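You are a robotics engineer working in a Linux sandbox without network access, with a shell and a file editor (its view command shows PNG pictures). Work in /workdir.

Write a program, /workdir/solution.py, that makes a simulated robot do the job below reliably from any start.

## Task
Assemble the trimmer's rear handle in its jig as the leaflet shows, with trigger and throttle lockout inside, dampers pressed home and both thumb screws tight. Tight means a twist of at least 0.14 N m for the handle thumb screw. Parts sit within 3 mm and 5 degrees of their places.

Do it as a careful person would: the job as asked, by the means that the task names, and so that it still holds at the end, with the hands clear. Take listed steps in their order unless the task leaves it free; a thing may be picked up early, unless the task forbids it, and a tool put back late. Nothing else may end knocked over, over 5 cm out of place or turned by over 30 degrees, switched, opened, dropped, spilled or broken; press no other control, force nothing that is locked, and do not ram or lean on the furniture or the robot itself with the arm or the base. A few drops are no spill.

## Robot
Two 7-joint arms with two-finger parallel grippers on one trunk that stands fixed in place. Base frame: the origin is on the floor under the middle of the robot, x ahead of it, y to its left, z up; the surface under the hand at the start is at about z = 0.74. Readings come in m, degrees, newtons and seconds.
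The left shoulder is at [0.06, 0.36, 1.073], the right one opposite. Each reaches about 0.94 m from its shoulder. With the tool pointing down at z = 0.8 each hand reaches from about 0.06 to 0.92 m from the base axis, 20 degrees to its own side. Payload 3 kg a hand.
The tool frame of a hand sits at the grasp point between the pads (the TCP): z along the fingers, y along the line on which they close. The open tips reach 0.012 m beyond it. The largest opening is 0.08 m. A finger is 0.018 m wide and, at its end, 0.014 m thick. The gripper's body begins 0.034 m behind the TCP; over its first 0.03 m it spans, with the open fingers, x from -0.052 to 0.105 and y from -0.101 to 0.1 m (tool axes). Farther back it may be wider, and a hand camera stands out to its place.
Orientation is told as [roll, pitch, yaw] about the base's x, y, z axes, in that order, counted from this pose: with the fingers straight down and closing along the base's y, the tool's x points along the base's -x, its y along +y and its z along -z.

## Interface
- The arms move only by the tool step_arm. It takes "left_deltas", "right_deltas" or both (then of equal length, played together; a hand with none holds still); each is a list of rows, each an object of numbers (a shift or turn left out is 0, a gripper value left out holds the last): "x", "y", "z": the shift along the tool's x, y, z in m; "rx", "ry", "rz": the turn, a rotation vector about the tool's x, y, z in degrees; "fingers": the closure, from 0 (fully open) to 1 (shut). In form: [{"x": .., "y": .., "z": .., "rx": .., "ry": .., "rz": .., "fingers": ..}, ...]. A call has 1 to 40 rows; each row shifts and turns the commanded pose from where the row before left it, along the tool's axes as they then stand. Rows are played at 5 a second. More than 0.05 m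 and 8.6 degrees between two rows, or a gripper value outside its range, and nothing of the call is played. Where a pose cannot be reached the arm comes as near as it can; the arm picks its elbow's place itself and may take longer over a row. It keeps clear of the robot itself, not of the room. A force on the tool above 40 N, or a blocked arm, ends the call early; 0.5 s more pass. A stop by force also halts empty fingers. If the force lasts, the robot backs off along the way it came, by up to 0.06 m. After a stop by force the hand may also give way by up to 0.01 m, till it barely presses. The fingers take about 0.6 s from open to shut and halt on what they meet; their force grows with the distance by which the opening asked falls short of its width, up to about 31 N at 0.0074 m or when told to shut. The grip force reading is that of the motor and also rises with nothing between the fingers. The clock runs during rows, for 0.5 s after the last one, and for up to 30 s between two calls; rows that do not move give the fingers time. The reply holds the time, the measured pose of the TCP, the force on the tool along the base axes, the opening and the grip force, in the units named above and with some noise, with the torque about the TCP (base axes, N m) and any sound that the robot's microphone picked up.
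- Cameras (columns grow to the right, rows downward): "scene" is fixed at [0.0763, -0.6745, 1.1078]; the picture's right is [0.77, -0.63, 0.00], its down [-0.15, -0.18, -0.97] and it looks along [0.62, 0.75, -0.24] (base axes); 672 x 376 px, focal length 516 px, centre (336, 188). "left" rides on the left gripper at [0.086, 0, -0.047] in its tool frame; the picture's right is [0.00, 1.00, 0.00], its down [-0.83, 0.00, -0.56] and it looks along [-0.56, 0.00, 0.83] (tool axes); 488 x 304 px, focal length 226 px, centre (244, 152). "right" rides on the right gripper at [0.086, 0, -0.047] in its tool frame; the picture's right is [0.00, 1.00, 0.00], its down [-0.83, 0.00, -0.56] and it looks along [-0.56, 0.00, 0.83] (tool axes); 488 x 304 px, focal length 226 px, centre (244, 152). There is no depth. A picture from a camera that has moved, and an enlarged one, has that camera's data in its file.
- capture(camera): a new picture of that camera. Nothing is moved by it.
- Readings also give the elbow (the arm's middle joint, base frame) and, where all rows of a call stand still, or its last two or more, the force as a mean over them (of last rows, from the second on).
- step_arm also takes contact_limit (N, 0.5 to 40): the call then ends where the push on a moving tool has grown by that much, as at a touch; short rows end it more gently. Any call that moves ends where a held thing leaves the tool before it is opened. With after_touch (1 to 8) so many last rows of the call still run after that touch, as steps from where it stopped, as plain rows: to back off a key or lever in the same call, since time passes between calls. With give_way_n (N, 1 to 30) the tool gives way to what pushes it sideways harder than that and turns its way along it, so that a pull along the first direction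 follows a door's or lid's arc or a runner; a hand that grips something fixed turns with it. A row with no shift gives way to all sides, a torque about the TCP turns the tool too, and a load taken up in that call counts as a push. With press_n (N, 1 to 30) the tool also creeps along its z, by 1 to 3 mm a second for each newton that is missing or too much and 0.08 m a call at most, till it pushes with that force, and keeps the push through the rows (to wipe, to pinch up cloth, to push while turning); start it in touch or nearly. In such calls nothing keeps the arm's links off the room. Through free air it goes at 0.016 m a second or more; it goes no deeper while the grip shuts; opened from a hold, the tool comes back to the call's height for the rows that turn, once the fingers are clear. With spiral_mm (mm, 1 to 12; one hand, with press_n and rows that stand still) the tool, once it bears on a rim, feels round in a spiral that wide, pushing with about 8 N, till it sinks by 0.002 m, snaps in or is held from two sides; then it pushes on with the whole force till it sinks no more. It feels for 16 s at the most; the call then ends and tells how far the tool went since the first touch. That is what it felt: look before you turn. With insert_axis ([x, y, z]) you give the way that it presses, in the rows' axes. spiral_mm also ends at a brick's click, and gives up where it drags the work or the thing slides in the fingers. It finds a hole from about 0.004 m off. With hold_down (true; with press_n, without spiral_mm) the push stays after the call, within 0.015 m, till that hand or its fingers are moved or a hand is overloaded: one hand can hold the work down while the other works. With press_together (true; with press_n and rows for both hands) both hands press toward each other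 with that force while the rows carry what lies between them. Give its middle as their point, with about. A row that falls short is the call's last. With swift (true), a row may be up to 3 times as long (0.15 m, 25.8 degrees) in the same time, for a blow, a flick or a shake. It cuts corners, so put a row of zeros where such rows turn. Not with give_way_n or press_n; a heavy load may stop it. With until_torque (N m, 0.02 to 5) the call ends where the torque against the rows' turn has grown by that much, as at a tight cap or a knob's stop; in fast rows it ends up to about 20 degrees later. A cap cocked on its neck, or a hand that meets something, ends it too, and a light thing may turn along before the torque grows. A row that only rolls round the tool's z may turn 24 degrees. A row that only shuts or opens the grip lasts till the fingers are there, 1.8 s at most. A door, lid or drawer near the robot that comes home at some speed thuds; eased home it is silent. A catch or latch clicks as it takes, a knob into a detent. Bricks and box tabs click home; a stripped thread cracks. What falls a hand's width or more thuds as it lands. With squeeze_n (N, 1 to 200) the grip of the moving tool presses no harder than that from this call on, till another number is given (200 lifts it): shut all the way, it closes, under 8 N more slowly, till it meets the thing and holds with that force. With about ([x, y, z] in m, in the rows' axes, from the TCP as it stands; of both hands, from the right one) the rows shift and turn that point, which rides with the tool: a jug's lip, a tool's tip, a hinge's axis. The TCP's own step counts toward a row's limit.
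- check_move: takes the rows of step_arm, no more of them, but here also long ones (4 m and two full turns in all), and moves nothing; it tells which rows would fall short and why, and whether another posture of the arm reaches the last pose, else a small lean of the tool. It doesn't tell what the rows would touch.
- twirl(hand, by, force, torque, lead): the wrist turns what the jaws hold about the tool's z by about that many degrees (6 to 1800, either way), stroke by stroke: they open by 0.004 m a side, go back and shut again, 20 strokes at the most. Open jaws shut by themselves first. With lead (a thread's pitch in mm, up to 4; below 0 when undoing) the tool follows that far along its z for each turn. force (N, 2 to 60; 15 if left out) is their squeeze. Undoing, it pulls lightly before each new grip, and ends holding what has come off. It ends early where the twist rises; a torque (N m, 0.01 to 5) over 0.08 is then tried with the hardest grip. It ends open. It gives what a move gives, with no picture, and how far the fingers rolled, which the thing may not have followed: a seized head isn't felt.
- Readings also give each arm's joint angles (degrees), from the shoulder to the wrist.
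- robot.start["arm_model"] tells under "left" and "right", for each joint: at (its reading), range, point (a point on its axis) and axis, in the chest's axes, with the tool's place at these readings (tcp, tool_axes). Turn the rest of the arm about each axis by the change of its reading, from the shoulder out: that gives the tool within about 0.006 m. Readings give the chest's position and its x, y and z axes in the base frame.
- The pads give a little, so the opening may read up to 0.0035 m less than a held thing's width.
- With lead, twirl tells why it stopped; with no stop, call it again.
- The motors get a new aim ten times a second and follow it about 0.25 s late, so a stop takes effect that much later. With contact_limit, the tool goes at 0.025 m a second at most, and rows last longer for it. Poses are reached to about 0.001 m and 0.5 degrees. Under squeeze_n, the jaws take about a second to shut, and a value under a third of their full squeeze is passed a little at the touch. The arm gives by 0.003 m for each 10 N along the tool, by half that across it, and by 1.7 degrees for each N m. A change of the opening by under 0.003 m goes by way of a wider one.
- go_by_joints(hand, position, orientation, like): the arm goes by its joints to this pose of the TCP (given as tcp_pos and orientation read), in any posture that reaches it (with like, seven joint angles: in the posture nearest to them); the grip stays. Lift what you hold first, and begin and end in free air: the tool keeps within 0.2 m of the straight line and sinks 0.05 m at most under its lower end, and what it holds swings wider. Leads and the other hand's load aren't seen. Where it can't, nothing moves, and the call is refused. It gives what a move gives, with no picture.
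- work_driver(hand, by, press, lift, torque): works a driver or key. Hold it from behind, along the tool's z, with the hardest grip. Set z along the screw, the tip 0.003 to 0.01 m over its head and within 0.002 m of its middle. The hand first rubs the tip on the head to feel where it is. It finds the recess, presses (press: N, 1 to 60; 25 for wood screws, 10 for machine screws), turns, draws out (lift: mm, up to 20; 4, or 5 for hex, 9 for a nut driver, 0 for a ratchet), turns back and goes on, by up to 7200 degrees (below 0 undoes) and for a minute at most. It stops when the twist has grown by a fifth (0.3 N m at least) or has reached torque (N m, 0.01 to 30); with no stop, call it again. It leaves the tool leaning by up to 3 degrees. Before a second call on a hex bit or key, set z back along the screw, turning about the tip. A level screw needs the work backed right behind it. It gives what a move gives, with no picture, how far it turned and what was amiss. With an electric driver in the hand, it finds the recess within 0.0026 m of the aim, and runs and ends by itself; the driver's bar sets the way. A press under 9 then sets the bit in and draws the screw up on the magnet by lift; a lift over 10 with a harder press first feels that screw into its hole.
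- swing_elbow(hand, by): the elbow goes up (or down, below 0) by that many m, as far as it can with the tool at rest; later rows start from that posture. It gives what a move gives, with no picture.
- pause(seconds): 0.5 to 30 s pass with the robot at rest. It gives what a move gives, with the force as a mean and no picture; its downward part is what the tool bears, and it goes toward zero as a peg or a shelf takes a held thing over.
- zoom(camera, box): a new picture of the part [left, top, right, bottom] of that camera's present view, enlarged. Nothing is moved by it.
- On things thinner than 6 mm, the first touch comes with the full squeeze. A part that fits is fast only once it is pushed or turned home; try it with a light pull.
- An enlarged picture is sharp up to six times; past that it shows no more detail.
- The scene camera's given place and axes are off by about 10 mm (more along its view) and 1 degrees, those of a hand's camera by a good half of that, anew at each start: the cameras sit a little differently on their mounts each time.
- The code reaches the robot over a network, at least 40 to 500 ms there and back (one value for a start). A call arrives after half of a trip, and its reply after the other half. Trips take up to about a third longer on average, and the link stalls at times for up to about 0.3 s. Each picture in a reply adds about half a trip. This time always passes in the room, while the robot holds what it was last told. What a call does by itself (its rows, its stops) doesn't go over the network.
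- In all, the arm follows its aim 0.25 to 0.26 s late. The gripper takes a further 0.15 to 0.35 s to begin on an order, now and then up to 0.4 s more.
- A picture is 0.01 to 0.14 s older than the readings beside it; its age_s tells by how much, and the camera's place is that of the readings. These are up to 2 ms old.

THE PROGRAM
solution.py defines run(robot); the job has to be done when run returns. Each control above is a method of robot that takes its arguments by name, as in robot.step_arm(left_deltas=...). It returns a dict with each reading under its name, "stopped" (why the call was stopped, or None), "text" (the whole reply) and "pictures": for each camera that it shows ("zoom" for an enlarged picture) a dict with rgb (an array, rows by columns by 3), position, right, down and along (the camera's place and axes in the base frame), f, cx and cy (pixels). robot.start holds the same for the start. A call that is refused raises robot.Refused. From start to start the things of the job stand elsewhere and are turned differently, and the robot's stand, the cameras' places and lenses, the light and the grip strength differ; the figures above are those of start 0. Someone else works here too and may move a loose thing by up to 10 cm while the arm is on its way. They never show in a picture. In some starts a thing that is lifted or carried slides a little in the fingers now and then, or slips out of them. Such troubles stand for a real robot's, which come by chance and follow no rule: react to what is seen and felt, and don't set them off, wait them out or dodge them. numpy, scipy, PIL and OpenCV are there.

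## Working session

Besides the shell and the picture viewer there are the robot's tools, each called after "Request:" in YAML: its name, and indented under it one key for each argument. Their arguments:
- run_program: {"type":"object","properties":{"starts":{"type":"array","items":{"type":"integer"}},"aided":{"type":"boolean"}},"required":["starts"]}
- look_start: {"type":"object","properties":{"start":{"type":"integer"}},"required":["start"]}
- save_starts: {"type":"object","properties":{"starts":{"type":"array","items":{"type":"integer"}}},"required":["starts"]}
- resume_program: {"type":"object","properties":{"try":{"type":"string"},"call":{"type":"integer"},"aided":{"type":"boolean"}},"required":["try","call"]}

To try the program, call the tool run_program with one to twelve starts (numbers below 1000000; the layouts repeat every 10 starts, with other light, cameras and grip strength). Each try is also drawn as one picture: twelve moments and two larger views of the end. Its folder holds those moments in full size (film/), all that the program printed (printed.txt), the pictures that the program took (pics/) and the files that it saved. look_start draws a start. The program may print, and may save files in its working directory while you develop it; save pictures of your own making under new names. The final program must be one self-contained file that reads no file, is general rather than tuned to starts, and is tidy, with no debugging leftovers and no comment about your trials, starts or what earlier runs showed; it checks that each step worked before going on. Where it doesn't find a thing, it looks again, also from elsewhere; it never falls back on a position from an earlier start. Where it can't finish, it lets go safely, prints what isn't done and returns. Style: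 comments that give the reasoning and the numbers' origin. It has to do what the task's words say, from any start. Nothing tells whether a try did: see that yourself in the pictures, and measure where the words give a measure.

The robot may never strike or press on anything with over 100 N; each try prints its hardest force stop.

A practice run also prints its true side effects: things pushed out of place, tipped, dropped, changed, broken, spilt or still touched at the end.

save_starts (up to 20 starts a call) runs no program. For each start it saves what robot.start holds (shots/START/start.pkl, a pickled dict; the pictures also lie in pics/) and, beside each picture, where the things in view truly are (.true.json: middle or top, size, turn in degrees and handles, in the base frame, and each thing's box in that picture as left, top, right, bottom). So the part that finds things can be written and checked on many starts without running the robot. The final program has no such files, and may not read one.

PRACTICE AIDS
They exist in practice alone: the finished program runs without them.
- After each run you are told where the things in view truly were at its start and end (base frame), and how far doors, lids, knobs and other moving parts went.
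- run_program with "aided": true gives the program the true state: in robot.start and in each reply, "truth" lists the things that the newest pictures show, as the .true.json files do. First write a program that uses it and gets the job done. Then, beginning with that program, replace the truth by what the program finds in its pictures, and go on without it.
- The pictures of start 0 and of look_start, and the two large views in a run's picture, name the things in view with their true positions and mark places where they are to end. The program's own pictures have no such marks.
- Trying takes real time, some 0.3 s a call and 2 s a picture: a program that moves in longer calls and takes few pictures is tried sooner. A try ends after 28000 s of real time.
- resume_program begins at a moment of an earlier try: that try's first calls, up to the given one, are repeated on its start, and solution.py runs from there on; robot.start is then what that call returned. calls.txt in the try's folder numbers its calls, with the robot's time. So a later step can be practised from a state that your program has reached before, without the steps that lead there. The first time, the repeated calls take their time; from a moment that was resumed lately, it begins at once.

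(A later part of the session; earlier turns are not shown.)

```bash
cd /workdir/src; cat c_vision.py
```

```text
# ---------------------------------------------------------------- seeing
# Colours are told by log(red / green) and log(blue / green), less those of the table in the same
# picture; that takes out exposure, shadow and the camera's colour cast. Each class is a score of
# those two and of the log brightness, with the scores at which it begins and at which it is sure.

COLOURS = {
    "blue": (lambda a, b, light: b - a, 0.7, 1.3),
    "red": (lambda a, b, light: a, 0.22, 0.6),
    "yellow": (lambda a, b, light: -b - np.maximum(a, -3 * a - 0.3), 0.12, 0.5),
    "brass": (lambda a, b, light: np.exp(light) * (0.35 - b), 0.15, 0.5),
    "grey": (lambda a, b, light: np.minimum(b, 1.2 - b), 0.04, 0.3),
    "steel": (lambda a, b, light: np.minimum(b - a, 1.2 - b) / 1.5, 0.03, 0.2),
    "dark grey": (lambda a, b, light: np.minimum(b.clip(-0.1, 0.5), 2 - 2 * b) - 0.5 * light, 0.1, 0.75),
    "bore": (lambda a, b, light: -light, -0.2, 1.0),
    "hole": (lambda a, b, light: -light, 0.6, 2.2),
}


# The hand camera's pose in the tool's frame, from the told places of its pictures.
CAMERA = frame(85.85, 0, -47.4, 0, -34.22) @ frame(yaw=90)


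def chroma(rgb):
    logs = np.log(cv2.GaussianBlur(rgb.astype(np.float32), (0, 0), 0.7) + 4)
    return np.dstack([logs[..., 0] - logs[..., 1], logs[..., 2] - logs[..., 1], logs.mean(2)])


class Lens:
    """A pinhole: picture size, focal length and centre."""

    def __init__(self, shape, f, centre):
        self.shape, self.f, self.centre = shape, f, np.asarray(centre, float)

    def pixels(self, points):
        return self.centre + self.f * points[..., :2] / np.maximum(points[..., 2:], 1.0)

    def contains(self, pixels):
        return ((pixels >= 0) & (pixels <= np.array(self.shape[::-1]) - 1)).all(-1)


class View(Lens):
    """A hand camera's picture (one, or four tiles of one) and the pose it was taken from."""

    def __init__(self, arm, boxes):
        self.boxes = [[int(edge) for edge in box] for box in boxes]
        tiles = [arm.link.call("zoom", camera=arm.side, box=box)["pictures"]["zoom"] for box in self.boxes]
        told = tiles[0]
        self.tiles = [chroma(tile["rgb"]) for tile in tiles]
        super().__init__(self.joined(self.tiles).shape[:2], told["f"], (told["cx"] - 0.5, told["cy"] - 0.5))
        self.arm, self.opening, self.told = arm, arm.opening, np.eye(4)
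        axes = np.array([told["right"], told["down"], told["along"]], float).T
        self.told[:3, :3] = Rotation.from_matrix(axes).as_matrix()
        self.told[:3, 3] = 1000 * np.asarray(told["position"])
        self.offset = self.told[:3, 3] - carry(arm.pose, CAMERA[:3, 3])
        self.relative = self.hidden = None

    @staticmethod
    def joined(tiles):
        return tiles[0] if len(tiles) == 1 else np.vstack([np.hstack(tiles[:2]), np.hstack(tiles[2:])])

    @property
    def nominal(self):
        return frame(*-self.arm.offset) @ self.told

    @property
    def camera(self):
        return self.nominal @ self.arm.mount

    @property
    def tool(self):
        return self.nominal @ inv(CAMERA)

    def project(self, points):
        return self.pixels(carry(inv(self.camera), points))

    def on_level(self, pixel, z):
        camera = self.camera
        ray = camera[:3, :3] @ np.r_[(np.asarray(pixel) - self.centre) / self.f, 1]
        return camera[:3, 3] + ray * (z - camera[2, 3]) / min(ray[2], -0.05)

    def colours(self):
        """Both chromas and the brightness against the table's; each tile has its own exposure."""
        if self.relative is None:
            tiles = []
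            for tile in self.tiles:
                few = tile[::4, ::4].reshape(-1, 3)
                table = few[np.abs(few[:, :2] - self.arm.table_colour).max(1) < 0.13]
                plenty = len(table) > 0.15 * len(few)
                level = np.median(table, 0) if plenty else np.r_[self.arm.table_colour, np.percentile(few[:, 2], 75)]
                tiles.append(tile - level.astype(np.float32))
            self.relative = self.joined(tiles)
        return cv2.split(self.relative)

    def fingers(self):
        """Where the fingers are in the picture, with a margin that is wide until the camera is calibrated."""
        margin = 0.8 if self.arm.calibrated else 12
        if self.hidden is None or self.hidden[0] != margin:
            bodies = [prism(box(-9.5 - margin, 9.5 + margin, *sorted([side * (self.opening / 2 - margin), side * (
                self.opening / 2 + thick + margin)])), -30, end + margin)
                for side in (-1, 1) for thick, end in ((15.5, 12), (22, -7))]
            self.hidden = margin, Solid(*bodies).mask(self, inv(self.camera) @ self.tool) > 0
        return self.hidden[1]

    def likeness(self, colour, scale=1.0):
        """From 0 to 1, how much each pixel is of that colour; NaN behind the fingers. scale is in px/mm."""
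        score, low, high = COLOURS[colour]
        a, b, light = self.colours()
        picture = (score(a, b, light) - low) / (high - low)
        if colour == "steel":  # the coil mirrors the table, but its 2 mm stripes give it away
            kernel = cv2.getStructuringElement(cv2.MORPH_ELLIPSE, (2 * int(1.1 * scale) + 3,) * 2)
            stripes = cv2.morphologyEx(light, cv2.MORPH_CLOSE, kernel) - cv2.morphologyEx(light, cv2.MORPH_OPEN, kernel)
            picture = np.maximum(picture, (stripes - 0.1) / 0.3)
        picture = picture.clip(0, 1).astype(np.float32)
        picture[self.fingers()] = np.nan
        return picture

    def scale(self, point):
        return self.f / max(20.0, carry(inv(self.camera), point)[2])


def find_edges(likeness, pixels, normals, reach):
    """Along each normal, the offset of the steepest fall in likeness, and its height (NaN if hidden)."""
    offsets = np.arange(-reach - 2, reach + 3.0)
    profile = sample(likeness, pixels[:, None] + offsets[:, None] * normals[:, None], np.nan)
    fall = (profile[:, :-4] + profile[:, 1:-3] - profile[:, 3:-1] - profile[:, 4:]) / 2
    hidden = np.isnan(fall[:, reach])
    fall = np.nan_to_num(fall)
    k = np.clip(np.argmax(fall * (1 - 0.4 * (offsets[2:-2] / reach) ** 2), 1), 1, 2 * reach - 1)
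    before, peak, after = (fall[np.arange(len(k)), k + j] for j in (-1, 0, 1))
    fine = np.clip(0.5 * (before - after) / np.minimum(before - 2 * peak + after, -1e-6), -1, 1)
    return k - reach + fine, np.where(hidden, np.nan, peak)


def fit(kind, views, in_cameras, spread, reach, trusted=None, heights=None):
    """Moves the part's silhouette onto the edges of its colour.

    in_cameras(x) gives the part's pose in each view's camera; x starts at zero and is expected within
    spread. reach is the first search range in mm. Points that aren't trusted, or that the heights hide,
    are left out. Returns x and the share of the silhouette that then lies on an edge in the worst view.
    """
    spread = np.asarray(spread, float)
    x, steps = np.zeros(len(spread)), 0.01 * np.eye(len(spread))
    looks = [(k, view, solid, view.likeness(colour, view.f / max(20.0, pose[2, 3])))
             for k, (view, pose) in enumerate(zip(views, in_cameras(x))) for solid, colour in kind.looks]
    for halvings in (0, 0.5, 1, 2, 3, 4, 9, 9):
        poses, shifted = in_cameras(x), [in_cameras(x + step) for step in steps]
        slopes, misses, ranges, owners, looked = [], [], [], [], np.zeros(len(views))
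        for k, view, solid, likeness in looks:
            pose = poses[k]
            points, normals = solid.silhouette(view, pose, int(65 * solid.radius ** 0.5))
            keep = trusted(points) if trusted else np.ones(len(points), bool)
            if heights:
                keep &= heights.in_sight(carry(view.camera @ pose, points), view.camera[:3, 3])
            points, normals = points[keep], normals[keep]
            if not len(points):
                continue
            pixels, seen = view.pixels(carry(pose, points)), carry(pose, points)
            span = int(np.clip(max(reach / 2 ** halvings, 0.5) * view.f / np.median(seen[:, 2]), 3, 60))
            offset, height = find_edges(likeness, pixels, normals, span)
            looked[k] += np.isfinite(height).sum()
            good = height > 0.25
            moved = np.stack([view.pixels(carry(other[k], points)) - pixels for other in shifted], 1) / 0.01
            # The last unknown is how much the colour's edge lies outside the true one, in pixels.
            slopes.append(np.c_[(moved * normals[:, None]).sum(2), np.ones(len(points))][good])
            misses.append(offset[good])
            ranges.append(np.full(good.sum(), span))
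            owners += [k] * good.sum()
        if sum(map(len, misses)) < 20:
            return x, 0.0
        slopes, misses, ranges = np.vstack(slopes), np.concatenate(misses), np.concatenate(ranges)
        prior, change = np.r_[1 / spread ** 2, 1 / 0.5 ** 2], np.zeros(len(x) + 1)
        for _ in range(5):
            # Neighbouring points err together, so some twenty of them count as one.
            weights = 0.05 / (0.2 * ranges) ** 2 / (1 + ((misses - slopes @ change) / (0.45 * ranges)) ** 2) ** 2
            weights *= (ranges / 3) ** 1.5
            weighted = slopes.T * weights
            change = np.linalg.solve(weighted @ slopes + np.diag(prior), weighted @ misses - prior * np.r_[x, 0])
        x = x + change[:-1]
    fitting = np.bincount(owners, np.abs(misses - slopes @ change) < 0.6 * ranges, len(views))
    return x, (fitting / np.maximum(looked, 1))[looked >= 0.1 * looked.max()].min()


def match(kind, view, likeness, pixel, size, rests):
    """Each of the poses, shifted on its level to where it best fits a blob of that size near the pixel,
    as (likeness inside less around it, pose)."""
    scale = view.scale(view.on_level(pixel, carry(rests[0], kind.solid.middle)[2]))
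    shrink = min(1.0, 28 / (kind.solid.radius * scale))
    half = int(1.45 * kind.solid.radius * scale * shrink) + 5
    roam = int(max(0.25 * half, 0.5 * size * shrink - 0.5 * half))
    warp = np.array([[shrink, 0, half + roam - shrink * pixel[0]], [0, shrink, half + roam - shrink * pixel[1]]])
    patch = cv2.warpAffine(likeness, warp, (2 * (half + roam) + 1,) * 2, borderValue=np.nan)
    patch = np.nan_to_num(patch, nan=0.3)
    lens = Lens((2 * half + 1,) * 2, view.f * shrink, (view.centre - pixel) * shrink + half)

    def placed(rest, at):
        middle = carry(rest, kind.solid.middle)
        return frame(*(view.on_level(at, middle[2]) - middle)) @ rest

    matches, to_camera = [], inv(view.camera)
    for rest in rests:
        inside = kind.solid.mask(lens, to_camera @ placed(rest, pixel))
        around = cv2.dilate(inside, np.ones((3, 3)), iterations=3) - inside
        template = inside / max(1, inside.sum()) - around / max(1, around.sum())
        _, score, _, at = cv2.minMaxLoc(cv2.matchTemplate(patch, template.astype(np.float32), cv2.TM_CCORR))
        matches.append((score, placed(rest, pixel + (np.array(at) - roam) / shrink)))
    return matches


def detect_spring(view, level):
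    """The spring's sides mirror the table, so it is found by its top: a grey ring round a dark bore."""
    spacing, top = 0.7, level + SPRING_TOP
    x, y = view.on_level(view.centre, top)[:2]
    extent = min(400, (view.camera[2, 3] - top) * 1.2 * view.shape[1] / 2 / view.f)
    steps = np.arange(-extent, extent, spacing)
    spots = np.stack(np.broadcast_arrays(x + steps[np.abs(steps) < 260, None], y + steps, top), -1)
    a, b, light = view.colours()
    pixels = view.project(spots)
    grey, light = sample(np.where(view.fingers(), 0, np.minimum(b - a, 0.5)), pixels), sample(light, pixels)
    distance = np.hypot(*np.mgrid[-14:15, -14:15]) * spacing

    def mean(picture, inner, outer):
        kernel = ((distance >= inner) & (distance < outer)).astype(np.float32)
        return cv2.filter2D(picture, -1, kernel / kernel.sum())

    score = np.minimum((mean(light, 4, 5.2) - mean(light, 0, 3)) / 1.0,
                       (mean(grey, 4, 5.2) - np.abs(mean(grey, 7.5, 9.8))) / 0.2)
    peaks = np.argwhere((score > 0.3) & (score == cv2.dilate(score, np.ones((15, 15)))))
    return [(min(1.0, 0.3 + score[i, j] / 2), frame(*spots[i, j, :2], level)) for i, j in peaks]


def detect(kind, view, level):
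    """Every place in a wide view where the part may stand on that level, as (score, pose)."""
    if kind is SPRING:
        return detect_spring(view, level)
    likeness = view.likeness(kind.colour)
    blobs = cv2.morphologyEx((likeness > 0.5).astype(np.uint8), cv2.MORPH_CLOSE, np.ones((3, 3)))
    _, _, stats, centres = cv2.connectedComponentsWithStats(blobs)
    rests = [frame(z=level, yaw=yaw) for yaw in ([0] if kind.round else range(0, 360, 10))]
    found = []
    for (_, _, width, height, area), pixel in zip(stats[1:], centres[1:]):
        disc = np.pi * (kind.solid.radius * view.scale(view.on_level(pixel, level))) ** 2
        if 0.12 * disc < area < 2.5 * disc:
            score, pose = max(match(kind, view, likeness, pixel, max(width, height), rests), key=first)
            if score > 0.45:
                found.append((score, pose))
    return found


def refine(kind, views, pose, reach=6.0, spread=(5, 5, 1, 0.01, 0.01, 10), axes=np.eye(4), **options):
    """The part's pose fitted to the views, and the share of its silhouette that fits. spread is how
    far the pose may be off along and about these axes, through the part's middle."""
    centre = axes.copy()
    centre[:3, 3] = carry(pose, kind.solid.middle)
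    cameras = [inv(view.camera) @ centre for view in views]
    rest = inv(centre) @ pose
    x, share = fit(kind, views, lambda x: [camera @ nudge(x) @ rest for camera in cameras], spread, reach, **options)
    return centre @ nudge(x) @ rest, share


@functools.cache
def attitudes(kind):
    """Poses with the part's middle at the origin, some 18 degrees apart, for every way that it can lie."""
    return [frame(yaw=heading, pitch=lean) @ frame(yaw=spin) @ frame(*-kind.solid.middle)
            for lean in range(0, 91 if kind.reversible else 181, 18)
            for heading in np.linspace(0, 360, max(1, round(20 * math.sin(math.radians(lean)))), False)
            for spin in range(0, 1 if kind.round else 360, 18)]


def recognise(kind, views, guess, heights):
    """The pose that best explains close views from several sides, however the part lies near the guess,
    and how well it does."""
    likenesses = [view.likeness(kind.colour, view.scale(guess[:3, 3])) for view in views]

    def scores(poses):
        point = carry(poses[0], kind.solid.middle)
        return np.mean([[score for score, _ in match(kind, view, likeness, view.project(point), 0, poses)]
                        for view, likeness in zip(views, likenesses)], 0)

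    starts = [guess]
    if kind is not UPPER_SHELL:  # too wide to topple
        poses = [frame(*carry(guess, kind.solid.middle)) @ attitude for attitude in attitudes(kind)]
        starts += [poses[k] for k in np.argsort(-scores(poses))[:8]]
    reach = 3 + 0.1 * kind.solid.radius
    fits = [refine(kind, views, pose, reach, (5, 5, 5, 15, 15, 15), heights=heights) for pose in starts]
    fits = [((share + scores([pose])[0]) / 2, pose) for pose, share in fits
            if carry(pose, np.vstack([kind.solid.vertices, (0, 0, 0)]))[:, 2].min() > heights.grid.min() - 3]
    note('  recognise', kind.name, [(round(float(s), 2), round(lean_of(p))) for s, p in fits])
    return max(fits, key=first, default=(0.0, guess))


def spring_from_above(views, pose):
    """The upright spring's pose from pictures straight down its bore, and how plainly they show it. Its
    top turn mirrors the ceiling as a white ring; its yaw puts the upper leg's sides and end on edges."""
    steps, yaws = np.arange(-140, 141) / 10, np.arange(0, 360, 0.5)
    spots = carry(pose, np.stack(np.broadcast_arrays(steps, steps[:, None], SPRING_TOP), -1))
    radius = np.hypot(*np.mgrid[-60:61, -60:61]) / 10
    inside, ring, outside = (((radius > COIL + a) & (radius < COIL + b)).astype(np.float32)
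                             for a, b in ((-1.1, -0.6), (-0.4, 0.4), (0.6, 1.1)))
    kernel = ring / ring.sum() - (inside / inside.sum() + outside / outside.sum()) / 2
    # For each of the three edges, a row of points just on the leg and one just beside it.
    along, across = np.linspace(3.2, LEG - 0.3, 8), np.linspace(-0.35, 0.35, 8)
    rows = [[np.broadcast_arrays(COIL + side * (WIRE + off), along) for off in (-0.25, 0.25)] for side in (-1, 1)]
    rows = np.moveaxis(rows + [[np.broadcast_arrays(COIL + across, LEG + off) for off in (-0.3, 0.3)]], 2, -1)
    rows = np.array([rows @ frame(yaw=yaw)[:2, :2].T for yaw in yaws])
    centres, contrasts, evidence = [], [], np.zeros(len(yaws))
    for view in views:
        picture = cv2.GaussianBlur(sample(np.dstack(view.colours()), view.project(spots)), (0, 0), 1)
        _, contrast, _, at = cv2.minMaxLoc(cv2.filter2D(picture[..., 1:].sum(2), -1, kernel)[80:-80, 80:-80])
        centres.append(steps[np.add(at, 80)])
        contrasts.append(contrast)
        on, beside = np.moveaxis(sample(picture, 10 * (rows + centres[-1] - steps[0])).mean(3) * (2, 2, 1), 2, 0)
        evidence += np.log(0.04 + np.linalg.norm(on - beside, axis=2)).sum(1)
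    return pose @ frame(*np.mean(centres, 0), 0, yaws[np.argmax(evidence)]), min(contrasts)


def edge_directions(view, scale):
    """Each pixel's edge direction as a doubled angle, which a change of light or background leaves alone."""
    picture = cv2.GaussianBlur(np.dstack(view.colours()), (0, 0), max(0.7, 0.1 * scale))
    dy, dx = np.gradient(picture * np.float32(scale), axis=(0, 1))
    energy = (dx * dx + dy * dy).sum(2) + 0.3 ** 2  # an edge counts from a contrast of 30 % per mm on
    return np.dstack([(dx * dx - dy * dy).sum(2), 2 * (dx * dy).sum(2)]) / energy[..., None]


def slide(kind, before, after, held):
    """Compares two pictures of a part in the fingers: its shift in mm, and how well it matches unshifted."""
    pose = inv(before.camera) @ before.tool @ held
    scale = before.scale(before.tool[:3, 3])
    roam = int(6 * scale)
    inside = cv2.dilate(kind.solid.mask(before, pose), np.ones((int(scale) | 1,) * 2)) * ~before.fingers()
    old = edge_directions(before, scale) * inside[..., None]
    new = np.pad(edge_directions(after, scale), ((roam, roam), (roam, roam), (0, 0)))
    scores = cv2.matchTemplate(new, old, cv2.TM_CCORR) / (old * old).sum()
    return (np.array(cv2.minMaxLoc(scores)[3]) - roam) / scale, scores[roam, roam], scores.max()
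```

```bash
cd /workdir/src; cat d_arm.py e_plan.py
```

```text
# ---------------------------------------------------------------- moving

FINGERS_DOWN = np.diag([-1.0, 1.0, -1.0, 1.0])
TABLE = 740.0
CRUISE = TABLE + 100  # the TCP's least height on the way: what it holds then clears the bench's tallest things


def note(*things):
    print(*things)


class Trouble(Exception):
    """A step did not go as planned; the job decides whether to try it again."""


class Missing(Exception):
    """The job can't be finished."""


def hand(x, y, z, yaw=0.0, pitch=0.0):
    """A tool pose. A positive pitch raises the camera's side and points the fingers that way."""
    return frame(x, y, z, yaw, pitch) @ FINGERS_DOWN


def pitch_of(tool):
    return math.degrees(math.atan2(tool[2, 0], -tool[2, 2]))


class Link:
    """The robot and its latest reply."""

    def __init__(self, robot):
        self.robot, self.reply, self.heard = robot, robot.start, ""

    def call(self, control, **arguments):
        try:
            reply = getattr(self.robot, control)(**arguments)
        except self.robot.Refused as refusal:
            raise Trouble(f"{control} was refused: {refusal}") from refusal
        self.heard += str(reply.get("heard") or "")
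        if "time_s" in reply:  # a picture comes without readings
            self.reply = reply
        return reply


class Arm:
    def __init__(self, link, side):
        self.link, self.side = link, side
        self.sign = 1 if side == "left" else -1
        self.shoulder = np.array([60.0, 360.0 * self.sign, 1073.0])
        self.mount = np.eye(4)  # the true camera in the frame of the told one
        self.offset = np.zeros(3)  # the told camera places are shifted so far against the tool's readings
        self.calibrated, self.table_colour = False, None
        self.held_width = None  # the opening's reading while a part is held
        self.room = Heights(leaflet_from(915))  # until the bench is mapped: the nearest that the leaflet may stand

    def read(self, name):
        return self.link.reply[f"{self.side}_{name}"]

    @property
    def pose(self):
        pose = frame(*(1000 * np.array(self.read("tcp_pos"))))
        pose[:3, :3] = Rotation.from_euler("xyz", self.read("orientation"), degrees=True).as_matrix()
        return pose @ FINGERS_DOWN

    @property
    def opening(self):
        return 1000 * self.read("opening")

    def stretch(self, tools):
        """The wrist's distance from the shoulder, 719 mm at the most by the arm's model: the wrist lies
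        207 mm behind the TCP and 88 mm off the tool's axis."""
        axis = tools[..., :3, 2]
        flange = tools[..., :3, 3] - 207 * axis - self.shoulder
        along = (flange * axis).sum(-1)
        return np.hypot(np.linalg.norm(flange - along[..., None] * axis, axis=-1) - 88, along)

    def twist(self, tools):
        """The last joint's turn from the middle of its range, which ends 164 degrees either way."""
        bearing = np.arctan2(tools[..., 1, 3] - self.shoulder[1], tools[..., 0, 3] - self.shoulder[0])
        return wrap(np.degrees(np.arctan2(-tools[..., 0, 1], tools[..., 1, 1]) - bearing) + 45 * self.sign)

    def reaches(self, tools):
        return (self.stretch(tools) < 713) & (np.abs(self.twist(tools)) < 152)

    def rows(self, poses, step=45.0):
        """Rows that lead in straight lines from the present pose through these."""
        rows, now = [], self.pose
        for pose in poses:
            change = as_six(inv(now) @ pose)
            count = int(max(np.linalg.norm(change[:3]) / step, np.linalg.norm(change[3:]) / 8)) + 1
            for k in range(count):
                shift = nudge(change * k / count)[:3, :3].T @ change[:3] / count / 1000
                rows.append(dict(zip(("x", "y", "z", "rx", "ry", "rz"), map(float, [*shift, *change[3:] / count]))))
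            now = pose
        return rows

    def play(self, rows, **options):
        """Plays the rows; returns why they stopped early, or None."""
        for start in range(0, len(rows), 40):
            reply = self.link.call("step_arm", **{f"{self.side}_deltas": rows[start:start + 40]}, **options)
            if self.held_width and self.opening < min(self.held_width / 2, 6):
                self.held_width = None
                raise Trouble("the part has slipped out of the fingers")
            if reply["stopped"]:
                return reply["stopped"]
        return None

    def miss(self, pose):
        """How far the tool is from the pose: the shift along the base's axes, and the angle."""
        return pose[:3, 3] - self.pose[:3, 3], np.linalg.norm(as_six(inv(self.pose) @ pose)[3:])

    def move(self, *poses, opening=None, step=45.0):
        """Moves through free air."""
        for _ in range(3):
            rows = self.rows(poses, step) + [{"z": 0.0}]
            if opening is not None:
                rows[0]["fingers"] = 1 - opening / 80
            stopped = self.play(rows)
            if stopped:
                raise Trouble(f"the {self.side} arm {stopped}")
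            shift, angle = self.miss(poses[-1])
            if np.linalg.norm(shift) < 2.5 and angle < 1.5:
                return
            if np.linalg.norm(shift) > 25 or angle > 15:
                break
            poses = poses[-1:]
        raise Trouble(f"the {self.side} arm fell {np.linalg.norm(shift):.0f} mm and {angle:.0f} degrees short")

    def lower(self, goal, limit):
        """Straight down to the goal in short rows; returns whether a touch of that force ended it."""
        stopped = self.play(self.rows([goal], 2.0) + [{"z": 0.0}], contact_limit=limit)
        note('    lower', self.miss(goal)[0], self.read('ft_force'), stopped and stopped[:40], self.link.reply.get('heard'))
        return bool(stopped)

    def align(self, pose, within, point=(0, 0, 0), tries=12):
        """Brings a point of the tool over its place. The joints stick and slip by about a millimetre,
        but the readings are ten times finer, so part of the miss is made up until it is small."""
        for _ in range(tries):
            shift, angle = self.miss(pose)
            if np.linalg.norm((carry(pose, point) - carry(self.pose, point))[:2]) < within \
                    and abs(shift[2]) < 1 and angle < 0.7:
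                return
            self.play(self.rows([self.pose @ nudge(0.6 * as_six(inv(self.pose) @ pose))]))

    def route(self, goal, load=None):
        """Poses up, across and down to the goal. The turn goes the way the last joint allows, and the
        way is drawn in where it would leave the reach or swing the load (points in the tool's frame)
        out toward the leaflet."""
        start = self.pose
        height = max(start[2, 3], goal[2, 3], CRUISE)
        bearings = [math.degrees(math.atan2(*(pose[:2, 3] - self.shoulder[:2])[::-1])) for pose in (start, goal)]
        turn = self.twist(goal) - self.twist(start) + bearings[1] - bearings[0]
        lean = pitch_of(goal) - pitch_of(start)
        distance = np.linalg.norm(goal[:2, 3] - start[:2, 3])
        if distance < 15 and abs(turn) < 10 and abs(lean) < 5:
            return [goal]
        poses = [raised(start, min(CRUISE, height) - start[2, 3])] if start[2, 3] < CRUISE - 5 else []
        low, high = max(start[2, 3], CRUISE), max(goal[2, 3], CRUISE)
        count = int(max(distance / 42, math.hypot(turn, lean) / 7.5)) + 1
        for share in np.arange(1, count + 1) / count:
            x, y = start[:2, 3] + share * (goal[:2, 3] - start[:2, 3])
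            pose = hand(x, y, low + share * (high - low), yaw_of(start) + share * turn, pitch_of(start) + share * lean)
            if load is not None:
                limit = max(carry(start, load)[:, 0].max(), carry(goal, load)[:, 0].max())
                pose[0, 3] -= max(0.0, carry(pose, load)[:, 0].max() - max(limit, 930))
            while self.stretch(pose) > 714 or pose[0, 3] > 700 and not self.room.clears(pose, 80, 10):
                pose[:2, 3] += 0.005 * (self.shoulder[:2] - pose[:2, 3])
            poses.append(pose)
        return poses + [goal]

    def travel(self, goal, load=None, opening=None):
        """With a load the arm goes at half its pace."""
        self.move(*self.route(goal, load), opening=opening, step=45.0 if load is None else 22.5)

    def viewpoint(self, point, turn, pitch, distance):
        """The reachable pose that looks at the point most nearly as asked. turn counts from the arm's
        bearing toward its own side; at 180 the camera is between the hand and the robot."""
        yaw = math.degrees(math.atan2(point[1] - self.shoulder[1], point[0] - self.shoulder[0])) - self.sign * turn
        options = [(abs(more) / 25 + abs(p - pitch) / 12 + (d - distance) / 60, eye_on(point, yaw + more, p, d))
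                   for more in range(-90, 91, 15) for p in range(-20, 56, 6) for d in distance + np.arange(0, 181, 30)]
        for _, pose in sorted(options, key=first):
            if self.reaches(pose) and self.stretch(pose) < 705 and pose[2, 3] > CRUISE and self.room.clears(pose, 80, 15):
                return pose
        raise Trouble(f"the {self.side} camera can't be turned on {np.round(point)}")

    def park(self):
        """Out of the other arm's way and out of the light."""
        goal = hand(430, 470 * self.sign, 940, yaw_of(self.pose))
        goal = hand(*goal[:3, 3], yaw_of(goal) + np.clip(self.twist(goal), -120, 120) - self.twist(goal))
        if np.linalg.norm(self.miss(goal)[0]) > 20:
            self.travel(goal)

    def set_opening(self, opening, **options):
        self.play([{"fingers": float(np.clip(1 - opening / 80, 0, 1))}], **options)

    def look_wide(self):
        return View(self, [(left, top, left + 244, top + 152) for top in (0, 152) for left in (0, 244)])

    def look(self, points, margin=6.0):
        """A picture enlarged as far as these points, with a margin in mm, still fit into it."""
        told = self.link.robot.start["pictures"][self.side]
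        camera = self.pose @ CAMERA @ self.mount
        seen = carry(inv(camera), points)
        pixels = Lens((304, 488), told["f"], (244, 152)).pixels(seen).clip(0, (488, 304))
        low, high = pixels.min(0), pixels.max(0)
        need = (high - low + 2 * margin * told["f"] / np.median(seen[:, 2])) / (61, 38)
        size = np.clip(np.ceil(need.max()), 1, 8) * np.array([61, 38])
        corner = np.round((low + high - size) / 2).clip(0, (488, 304) - size)
        return View(self, [(*corner, *corner + size)])


def eye_on(point, yaw, pitch, distance):
    """The tool pose whose camera looks straight at the point from that distance."""
    turned = hand(0, 0, 0, yaw, pitch)
    return frame(*(point - carry(turned @ CAMERA, (0, 0, distance)))) @ turned


# ---------------------------------------------------------------- planning

PLAYS = (4.0, 3.0, 2.0, 1.0)  # room between each open finger and the part: as much of it as there is space for


class Heights:
    """How high things stand over each square millimetre of the bench."""
    CORNER, SHAPE = np.array([400, -750]), (750, 1400)

    def __init__(self, grid=None):
        self.grid = np.zeros(self.SHAPE, np.float32) if grid is None else grid.copy()

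    def stamp(self, solid, pose):
        corners = carry(pose, solid.vertices)
        cells = np.round(16 * (corners[:, :2] - self.CORNER)).astype(np.int32)[:, ::-1]
        layer = np.zeros_like(self.grid)
        upward = [solid.faces[k] for k in np.flatnonzero(solid.normals @ pose[2, :3] > 1e-6)]
        for face in sorted(upward, key=lambda face: corners[face, 2].max()):
            cv2.fillPoly(layer, [cells[face]], float(corners[face, 2].max()), shift=4)
        np.maximum(self.grid, layer, out=self.grid)
        return self

    def at(self, points):
        cells = np.round(points[..., :2] - self.CORNER).astype(int).clip(0, np.array(self.SHAPE) - 1)
        return self.grid[cells[..., 0], cells[..., 1]]

    def in_sight(self, points, eye):
        """Which points the eye sees over everything."""
        way = (eye - points) / (eye[2] - points[:, 2:])
        along = points[:, None] + np.arange(1.5, 30)[:, None] * way[:, None]
        return (along[..., 2] > self.at(along)).all(1)

    def clears(self, tools, opening, margin=0.8):
        """For each tool pose, whether the hand stays over everything."""
        points = underside(opening, margin) @ tools[..., :3, :3].swapaxes(-1, -2) + tools[..., None, :3, 3]
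        return (points[..., 2] - self.at(points) > 0.75).all(-1)

    def widest(self, tool, width):
        """The opening that leaves the most play round a part of that width."""
        return next((width + 2 * play for play in PLAYS if self.clears(tool, width + 2 * play)), width + 2 * PLAYS[-1])


def leaflet_from(foot):
    """The heights of a leaflet whose foot is at that x (one, or one for each y); it leans away by 28 degrees."""
    x = Heights.CORNER[0] + np.arange(Heights.SHAPE[0], dtype=np.float32)[:, None]
    return TABLE + np.maximum(1.88 * (x - foot * np.ones(Heights.SHAPE[1], np.float32)), 0)


@functools.cache
def underside(opening, margin):
    """Points on the hand's lower faces, in the tool's frame, widened by the margin (measured in pictures)."""
    def patch(x0, x1, y0, y1, z, spacing):
        xs, ys = (np.linspace(a - margin, b + margin, int(abs(b - a) / spacing) + 2) for a, b in ((x0, x1), (y0, y1)))
        return np.array([(x, y, z) for x in xs for y in ys])

    inner = opening / 2
    finger = np.vstack([patch(-5.5 + margin, 5.5 - margin, inner, inner + 14, 12, 3),  # its corners are rounded
                        patch(-9, 9, inner, inner + 14, 9.5, 3), patch(-10, 10, inner, inner + 24, -12, 6)])
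    return np.vstack([finger, finger * (1, -1, 1), patch(-22, 22, -101, 101, -31, 11), patch(-52, -22, -30, 30, -41, 10),
                      patch(80, 97, -13, 13, -48, 9), patch(110, 110, -13, 13, -66, 9)])


class Grips:
    """Ways to take a part: tool poses in the part's frame, with widths, styles and costs. Grips of one
    style differ only in the side from which they come."""

    def __init__(self, entries):
        self.entries = entries
        self.tools, self.widths, self.styles, self.costs = map(np.array, zip(*entries))

    def costs_at(self, pose, heights, arms, least=PLAYS[-1]):
        """The cost of each grip for each arm with the part at that pose; infinite where it can't be."""
        tools = pose @ self.tools
        lean, roll = np.degrees(np.arccos(-tools[:, 2, 2].clip(-1, 1))), np.degrees(np.arcsin(tools[:, 2, 1].clip(-1, 1)))
        costs = np.array([np.where(arm.reaches(tools) & (lean < 62) & (np.abs(roll) < 16),
                                   (np.maximum(arm.stretch(tools) - 685, 0) / 14) ** 2 + (lean / 21) ** 2 + (roll / 8) ** 2
                                   + np.maximum(np.abs(arm.twist(tools)) - 125, 0) / 25, np.inf) for arm in arms])
        for width in np.unique(self.widths):
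            some = np.flatnonzero((self.widths == width) & np.isfinite(costs).any(0))
            for play, margin, cost in ((4, 5, 1.5), (4, 0.8, 1.5), (2, 0.8, 3), (2 * least, 0, 4), (least, 0, np.inf)):
                some = some[~heights.clears(tools[some], width + 2 * play, margin)]
                costs[:, some] += cost
        return costs


@functools.cache
def upright_grips(kind):
    """Grips from above. The tool may lean about the line on which the fingers close, which adds up to
    80 mm to its reach."""
    entries, stand = [], frame(700, 0, TABLE)
    own = Heights().stamp(kind.solid, stand)
    for style, (pitch, tips) in enumerate(itertools.product(range(-12, 37, 6), kind.tips)):
        for (x, y, direction, width, cost), flip in itertools.product(kind.grips, (-90, 90)):
            tool = hand(0, 0, 0, direction + flip, pitch)
            lift = tips - carry(tool, underside(0, 0)[underside(0, 0)[:, 2] > 0])[:, 2].min()
            depth = kind.solid.height - lift - carry(tool, (0, 0, 12))[2]  # how much of the pads' length holds
            tool = frame(*((x, y) - carry(tool, (0, 0, 12 - min(depth, 16) / 2))[:2]), lift) @ tool
            if depth > 3.8 and own.clears(stand @ tool, width + 2 * PLAYS[2], 0):
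                entries.append((tool, width, style, cost + 0.3 * (pitch < 0) + (6 / depth) ** 2))
    return Grips(entries)


@functools.cache
def toppled_grips(kind):
    """The same pinches with the tool at any angle about their line, for a part that lies or leans."""
    levels = np.arange(kind.solid.middle[2], kind.solid.height - 2.9, 3)
    ways = itertools.product(kind.grips, (-90, 90), range(-132, 133, 6), levels, (2, 5.5, 8.5))
    return Grips([(hand(x, y, z, direction + flip, pitch) @ frame(z=-depth), width, style,
                   cost + (depth / 6) ** 2 + (z - levels[0]) / 4)
                  for style, ((x, y, direction, width, cost), flip, pitch, z, depth) in enumerate(ways)])


Transfer = collections.namedtuple("Transfer", "cost arm grip width goal")


def best_transfer(grips, arms, taking, goal, leaving, any_yaw=False):
    """The cheapest arm and grip, given their costs where the part is taken and where it is left."""
    last = np.tile(np.arange(len(grips.costs)), (len(arms), 1))
    if any_yaw:  # the part may be left by any grip of the same style
        for style in np.unique(grips.styles):
            same = np.flatnonzero(grips.styles == style)
            last[:, same] = same[leaving[:, same].argmin(1)][:, None]
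    total = taking + np.take_along_axis(leaving, last, 1) + grips.costs
    a, g = np.unravel_index(total.argmin(), total.shape)
    return Transfer(total[a, g], arms[a], grips.tools[g], grips.widths[g],
                    goal @ grips.tools[last[a, g]] @ inv(grips.tools[g]))
```

```bash
cd /workdir/src; cat f_bench.py
```

```text
# ---------------------------------------------------------------- the bench and what lies on it

def wall_top(points):
    """Which silhouette points of the lower shell lie on its wall's top, away from gaps and shadows."""
    return (points[:, 2] > WALL - 0.1) & ~in_gap(points)


class Part:
    """A part, and where it was last seen or held. A lost one is no longer there."""

    def __init__(self, kind, pose, lost=False):
        self.kind, self.pose, self.lost = kind, pose, lost
        self.seat = None  # in the jig's frame, once it is there
        self.failed = []  # tool poses at which it couldn't be gripped

    @property
    def points(self):
        return carry(self.pose, np.vstack([self.kind.solid.vertices, (0, 0, 0)]))

    @property
    def upright(self):
        return lean_of(self.pose) < 6

    @property
    def middle(self):
        return carry(self.pose, self.kind.solid.middle)


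class Bench:
    # Where each camera looks straight down, so that the views together cover all that the arms reach.
    SCAN = {"right": [(680, -420), (820, -280), (680, -120)], "left": [(680, 310), (820, 170), (680, 40)]}

    def __init__(self, arms):
        self.arms, self.jig, self.parts = arms, None, []
        self.views, self.footprints = [], Heights()
        self.others = self.bare = None

    @property
    def table(self):
        return self.jig[2, 3] - BOARD

    def use(self, arm):
        for other in self.arms:
            if other is not arm:
                other.park()

    def arms_by_distance(self, point):
        return sorted(self.arms, key=lambda arm: np.linalg.norm(arm.shoulder - point))

    def scan(self, shift=0):
        """Wide views straight down on the whole bench."""
        views = []
        for arm in reversed(self.arms):
            self.use(arm)
            own = []
            for x, y in self.SCAN[arm.side]:
                arm.travel(eye_on(np.array([x - abs(shift), y + shift, TABLE]), 180, 34, 330), opening=80)
                own.append(arm.look_wide())
            if arm.table_colour is None:
                # Bare table is most of what lies in front of the robot.
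                spots = np.array([(x, y, TABLE) for x in range(600, 930, 5) for y in range(-450, 200, 5)])
                arm.table_colour = np.median(np.vstack([
                    sample(View.joined(view.tiles), view.project(spots))[view.contains(view.project(spots)), :2]
                    for view in own]), 0)
            views += own
        return views

    @staticmethod
    def find_jig(views):
        """The two shells have one outline; the lower one has the brass nuts."""
        rings = np.vstack([np.c_[circle(4.5, x, y), np.full(32, WALL)] for x, y in INSERTS])
        found = []
        for view in views:
            for score, pose in detect(LOWER_SHELL, view, TABLE + BOARD):
                pose, _ = refine(LOWER_SHELL, [view], pose, 10, (8, 8, 1, 0.01, 0.01, 8))
                brass = np.nan_to_num(sample(view.likeness("brass"), view.project(carry(pose, rings)))).mean()
                note('jig?', score, brass, as_six(pose))
                if brass > 0.5:
                    found.append((score + brass, pose))
        if not found:
            raise Trouble("the lower shell isn't seen")
        return max(found, key=first)[1]

    def calibrate(self, arm, jig):
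        """Looks at both ends of the lower shell from several sides, and fits the camera's mount and the
        jig's pose at once. The first arm to do so fixes the jig's pose."""
        self.use(arm)
        corners = carry(jig, LOWER_SHELL.solid.vertices)
        views = []
        for end, turn, pitch in ((1, 180, 34), (-1, 170, 10), (1, 130, 4), (-1, 70, 10), (1, 10, 4), (-1, -50, 16)):
            point = carry(jig, (-5 + 65 * end, -5, WALL))
            arm.travel(arm.viewpoint(point, turn, pitch, 190), opening=80)
            views.append(arm.look(corners[np.linalg.norm(corners - point, axis=1) < 110], 0))
        arm.offset = np.mean([view.offset for view in views], 0)

        def solve(jig, mount, reach, height):
            def in_cameras(x):
                return [inv(view.nominal @ mount @ nudge(x[:6])) @ jig @ frame(*x[6:]) for view in views]

            # The task gives the mount's error as some 6 mm and 0.6 degrees.
            x, share = fit(LOWER_SHELL, views, in_cameras, (6, 6, 8, 1, 1, 1, 10, 10, height, 3), reach, wall_top)
            note('calibrated', arm.side, as_six(mount @ nudge(x[:6])), as_six(jig @ frame(*x[6:])), share)
            if share < 0.6:
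                raise Trouble("the lower shell doesn't fit its pictures")
            return jig @ frame(*x[6:]), mount @ nudge(x[:6])

        jig, mount = solve(jig, np.eye(4), 20, 3)
        if self.jig is None:
            self.jig, arm.mount = solve(self.touch_board(arm, jig), mount, 4, 0.05)
        else:
            _, arm.mount = solve(self.jig, mount, 4, 0.05)
        arm.calibrated = True

    @staticmethod
    def touch_board(arm, jig):
        """Pictures from above hardly tell a higher board from a lower camera; a touch through the shell's
        window does. Returns the jig's pose at the height that was felt."""
        touch = min((hand(*carry(jig, (0, -12, 12)), yaw_of(jig) + turn) for turn in (90, -90)),
                    key=lambda pose: abs(arm.twist(pose)))
        arm.travel(raised(touch, 10), opening=0)
        if not arm.lower(raised(touch, -10), 2):
            raise Trouble("the jig's board isn't felt")
        rise = carry(arm.pose, (0, 0, 12))[2] - jig[2, 3]
        arm.move(raised(arm.pose, 60))
        return raised(jig, rise)

    def survey(self, shift):
        """Finds the jig, calibrates the cameras on it, and finds the parts."""
        views = self.scan(shift)
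        jig = self.find_jig(views)
        for arm in self.arms_by_distance(jig[:3, 3]):
            if not arm.calibrated:
                self.calibrate(arm, jig if self.jig is None else self.jig)
        # Of two parts that look alike the larger or plainer one comes first, and can't be found twice.
        for kind in (UPPER_SHELL, LOCKOUT, TRIGGER, SWITCH, GUIDE, DAMPER, SCREW, SPRING):
            count = sum(kind is other for other, _ in STEPS)
            found = self.candidates(kind, views)[:count]
            self.parts += [Part(kind, pose) for pose in found]
            self.parts += [Part(kind, self.jig, lost=True) for _ in range(count - len(found))]
        self.map_bench(views)

    def search(self, part):
        """Finds a lost part: round where it last was, then all over the bench."""
        kind, last = part.kind, part.pose
        point = np.r_[part.middle[:2], self.table]
        arm = self.arms_by_distance(point)[0]

        def nearby():
            self.use(arm)
            for turn, pitch in ((180, 34), (70, 10)):
                arm.travel(arm.viewpoint(point, turn, pitch, 240), opening=80)
                yield arm.look_wide()

        tried = []
        for look in (nearby, self.scan, lambda: self.scan(50)):
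            views = list(look())
            level = eased(last, kind.solid.middle, 180)
            fallen = raised(level, self.heights().at(carry(level, kind.solid.vertices)).max() - level[2, 3])
            for guess in self.candidates(kind, views)[:2] + self.strays(kind, views) + [fallen]:
                middle = carry(guess, kind.solid.middle)
                if all(np.linalg.norm(middle - other) > 6 for other in tried):
                    tried.append(middle)
                    if self.locate(part, guess):
                        self.map_bench(views)
                        return
        raise Missing(f"the {kind.name} is nowhere to be seen")

    def strays(self, kind, views):
        """Poses at the places where the views agree on a patch of the part's colour, a little over the
        bare table or the jig, that no known part explains."""
        heights = self.heights()
        spots = np.mgrid[480:1000:2.5, -700:600:2.5].transpose(1, 2, 0)
        spots = np.dstack([spots, heights.at(spots)])[Heights(self.bare).at(spots) > 0]
        spots = spots[:, None] + np.array([5, 9, 13, 18, 24, 30])[:, None] * (0, 0, 1)
        seen = []
        for view in views:
            scale = view.scale(view.on_level(view.centre, self.table))
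            likeness = view.likeness(kind.colour, scale)
            for part in self.parts:
                if not part.lost:
                    likeness[part.kind.solid.mask(view, inv(view.camera) @ part.pose) > 0] = 0
            likeness = np.where(view.fingers(), np.nan, cv2.GaussianBlur(np.nan_to_num(likeness), (0, 0), 4 * scale))
            seen.append(np.vstack([sample(likeness, view.project(some), np.nan) for some in np.array_split(spots, 4)]))
        seen = np.array(seen)
        scores = (np.nansum(seen, 0) / np.maximum(np.isfinite(seen).sum(0), 2) + np.nan_to_num(np.fmin.reduce(seen))) / 2
        poses = []
        while scores.max() > 0.25 and len(poses) < 3:
            spot = spots[np.unravel_index(scores.argmax(), scores.shape)]
            note('  stray', spot, scores.max())
            scores[np.linalg.norm(spots[:, 0, :2] - spot[:2], axis=1) < kind.solid.radius + 12] = 0
            poses.append(frame(*spot - kind.solid.middle))
        return poses if kind is not UPPER_SHELL else []

    def look_round(self, arm, point, radius, sides=((180, 34), (140, 0), (30, 0))):
        """Close views of a place: straight down, and aslant from two sides."""
        self.use(arm)
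        corners, views = point + radius * np.vstack([np.eye(3), -np.eye(3)]), []
        for turn, pitch in sides:
            arm.travel(arm.viewpoint(point, turn, pitch, 160 + radius / 2), opening=80)
            views.append(arm.look(corners))
        return views

    def locate(self, part, guess):
        """Looks closely whether the part is near the guess, and how it lies."""
        kind, point = part.kind, carry(guess, part.kind.solid.middle)
        views = self.look_round(self.arms_by_distance(point)[0], point, kind.solid.radius + 8)
        score, pose = recognise(kind, views, guess, self.heights(part))
        note('  located', kind.name, score, carry(pose, kind.solid.middle), 'lean', lean_of(pose), 'yaw', yaw_of(pose))
        if score < 0.45:
            return False
        if kind.reversible and pose[2, 2] < 0:
            pose = pose @ flip(kind)
        if kind.round:  # its spin can't be seen; choose the one that leaves its y axis level
            level = frame(yaw=math.degrees(math.atan2(pose[1, 2], pose[0, 2])), pitch=lean_of(pose))
            pose = about(pose, kind.solid.middle, level @ inv(frame(*-pose[:3, 3]) @ pose))
        part.pose, part.lost = pose, False
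        if part.upright:
            part.pose = eased(pose, kind.solid.middle, 180)
            if abs(part.pose[2, 3] - self.table) < 3:
                part.pose[2, 3] = self.table
        return True

    def candidates(self, kind, views):
        """Poses in which the views show a further part of this kind on the table, the likeliest first."""
        found = []
        for view in views:
            explained = JIG.mask(view, inv(view.camera) @ self.jig)
            for part in self.parts:
                if not part.lost:
                    explained |= part.kind.solid.mask(view, inv(view.camera) @ part.pose)
            for score, pose in detect(kind, view, self.table):
                if explained[kind.solid.mask(view, inv(view.camera) @ pose) > 0].mean() < 0.4:
                    found.append((score, pose, view))
        found.sort(key=lambda item: -item[0])
        places = []
        while found:
            score, pose, view = found[0]
            middle, close = carry(pose, kind.solid.middle), 6 + 0.3 * kind.solid.radius
            near = [np.linalg.norm(carry(other, kind.solid.middle) - middle) < close for _, other, _ in found]
            found = [item for item, same in zip(found, near) if not same]
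            if self.on_bare_table(kind, pose, view):
                if kind is not SPRING:
                    pose = refine(kind, [view], pose, 4, (3, 3, 0.01, 0.01, 0.01, 6))[0]
                places.append((score + 0.1 * min(sum(near) - 1, 2), pose))
        places.sort(key=lambda place: -place[0])
        note(kind.name, [(round(float(s), 2), *p[:2, 3].round().astype(int).tolist(), round(yaw_of(p))) for s, p in places[:4]])
        return [pose for score, pose in places if score > (0.75 if kind is SPRING else 0.5)]

    @staticmethod
    def on_bare_table(kind, pose, view):
        """Whether there is table round the part, as there isn't round the leaflet's drawings."""
        size = view.scale(pose[:3, 3])
        distance = cv2.distanceTransform(1 - kind.solid.mask(view, inv(view.camera) @ pose), cv2.DIST_L2, 3)
        around = (distance > 5 * size) & (distance < 15 * size) & ~view.fingers()
        a, b, _ = view.colours()
        return around.any() and (np.hypot(a, b)[around] < 0.15).mean() > 0.3

    def map_bench(self, views):
        """Notes where the table is bare, and how high the things that aren't parts may stand."""
        self.views += views
        cells = np.stack(np.meshgrid(*[np.arange(0, n, 2.0) for n in Heights.SHAPE], indexing="ij"), -1)
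        spots = np.dstack([cells + Heights.CORNER + 0.5, np.full(cells.shape[:2], self.table + 3)])
        strange = []
        for view in self.views:
            a, b, light = view.colours()
            picture = np.where(view.fingers(), np.nan, np.maximum(np.hypot(a, b) / 0.13, -light / 0.9))
            strange.append(sample(picture.astype(np.float32), view.project(spots), np.nan))
        strange = np.fmin.reduce(strange)  # table seen from one side is table
        self.footprints.stamp(JIG, self.jig)
        for part in self.parts:
            if not part.lost:
                self.footprints.stamp(part.kind.solid, part.pose)
        known = cv2.dilate(self.footprints.grid[::2, ::2], np.ones((9, 9))) > 0
        taken = cv2.morphologyEx(((strange > 1) & ~known).astype(np.uint8), cv2.MORPH_OPEN, np.ones((2, 2)))
        taken = cv2.morphologyEx(taken, cv2.MORPH_CLOSE, np.ones((9, 9))) > 0
        x = spots[..., 0]
        on_bench = carry(inv(self.jig), spots)[..., 1] > -FRONT
        bare = ~taken & (np.isfinite(strange) | known) & on_bench
        # Behind the last bare spot of each strip stands the leaflet.
        back = np.maximum(np.where(bare, x, 0).max(0), self.jig[0, 3] + 120)
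        heights = np.zeros(x.shape)
        count, labels = cv2.connectedComponents((taken & on_bench & (x < back)).astype(np.uint8))
        for thing in (labels == label for label in range(1, count)):
            size = sorted(cv2.minAreaRect(2 * np.argwhere(thing).astype(np.float32))[1])
            heights[thing] = BLOCK[2] if np.allclose(size, BLOCK[:2], atol=14) else TALLEST
        heights, self.bare = (np.kron(grid, np.ones((2, 2))).astype(np.float32) for grid in (self.table + heights, bare))
        self.others = np.maximum(heights, leaflet_from(back.repeat(2)), dtype=np.float32)
        for arm in self.arms:
            arm.room = Heights(self.others)

    def heights(self, without=None):
        heights = Heights(self.others).stamp(JIG, self.jig)
        for part in self.parts:
            if part is not without and not part.lost:
                heights.stamp(part.kind.solid, part.pose)
        return heights

    def rests(self, part, heights):
        """Upright poses at a few spots, well apart, with bare table all round for the part and the fingers."""
        solid = part.kind.solid
        free = ((self.bare > 0) & (heights.grid < self.table + 1)).astype(np.uint8)
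        room = Heights(cv2.distanceTransform(free, cv2.DIST_L2, 5))
        spots = np.mgrid[560:860:10, -450:400:10].reshape(2, -1).T
        spots = spots[room.at(spots) > min(solid.radius + 25, 65)]
        # Near the robot, and on the way from the part to the jig.
        order = (spots[:, 0] + 0.3 * np.linalg.norm(spots - part.middle[:2], axis=1)
                 + 0.5 * np.linalg.norm(spots - self.jig[:2, 3], axis=1)).argsort()
        chosen = []
        for spot in spots[order]:
            if all(np.linalg.norm(spot - other) > 55 for other in chosen):
                chosen.append(spot)
        poses = [frame(*spot, self.table, yaw_of(self.jig) + yaw) @ frame(*-solid.middle[:2])
                 for spot in chosen[:12] for yaw in range(0, 360, 30)]
        return [pose for pose in poses if room.at(carry(pose, solid.vertices)).min() >= 12]

    def look_at_jig(self, arm):
        """Looks down on the jig. The lower shell has a millimetre of play in it, so it is measured anew."""
        self.use(arm)
        arm.travel(arm.viewpoint(carry(self.jig, (0, 0, WALL)), 180, 34, 180), opening=80)
        view = arm.look(carry(self.jig, LOWER_SHELL.solid.vertices))
        pose, share = refine(LOWER_SHELL, [view], self.jig, 3, (2, 2, 0.01, 0.01, 0.01, 1), trusted=wall_top,
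                             heights=self.heights())
        note('  shell', as_six(pose), share, 'change', as_six(inv(self.jig) @ pose))
        if share > 0.5:
            self.jig = pose
```

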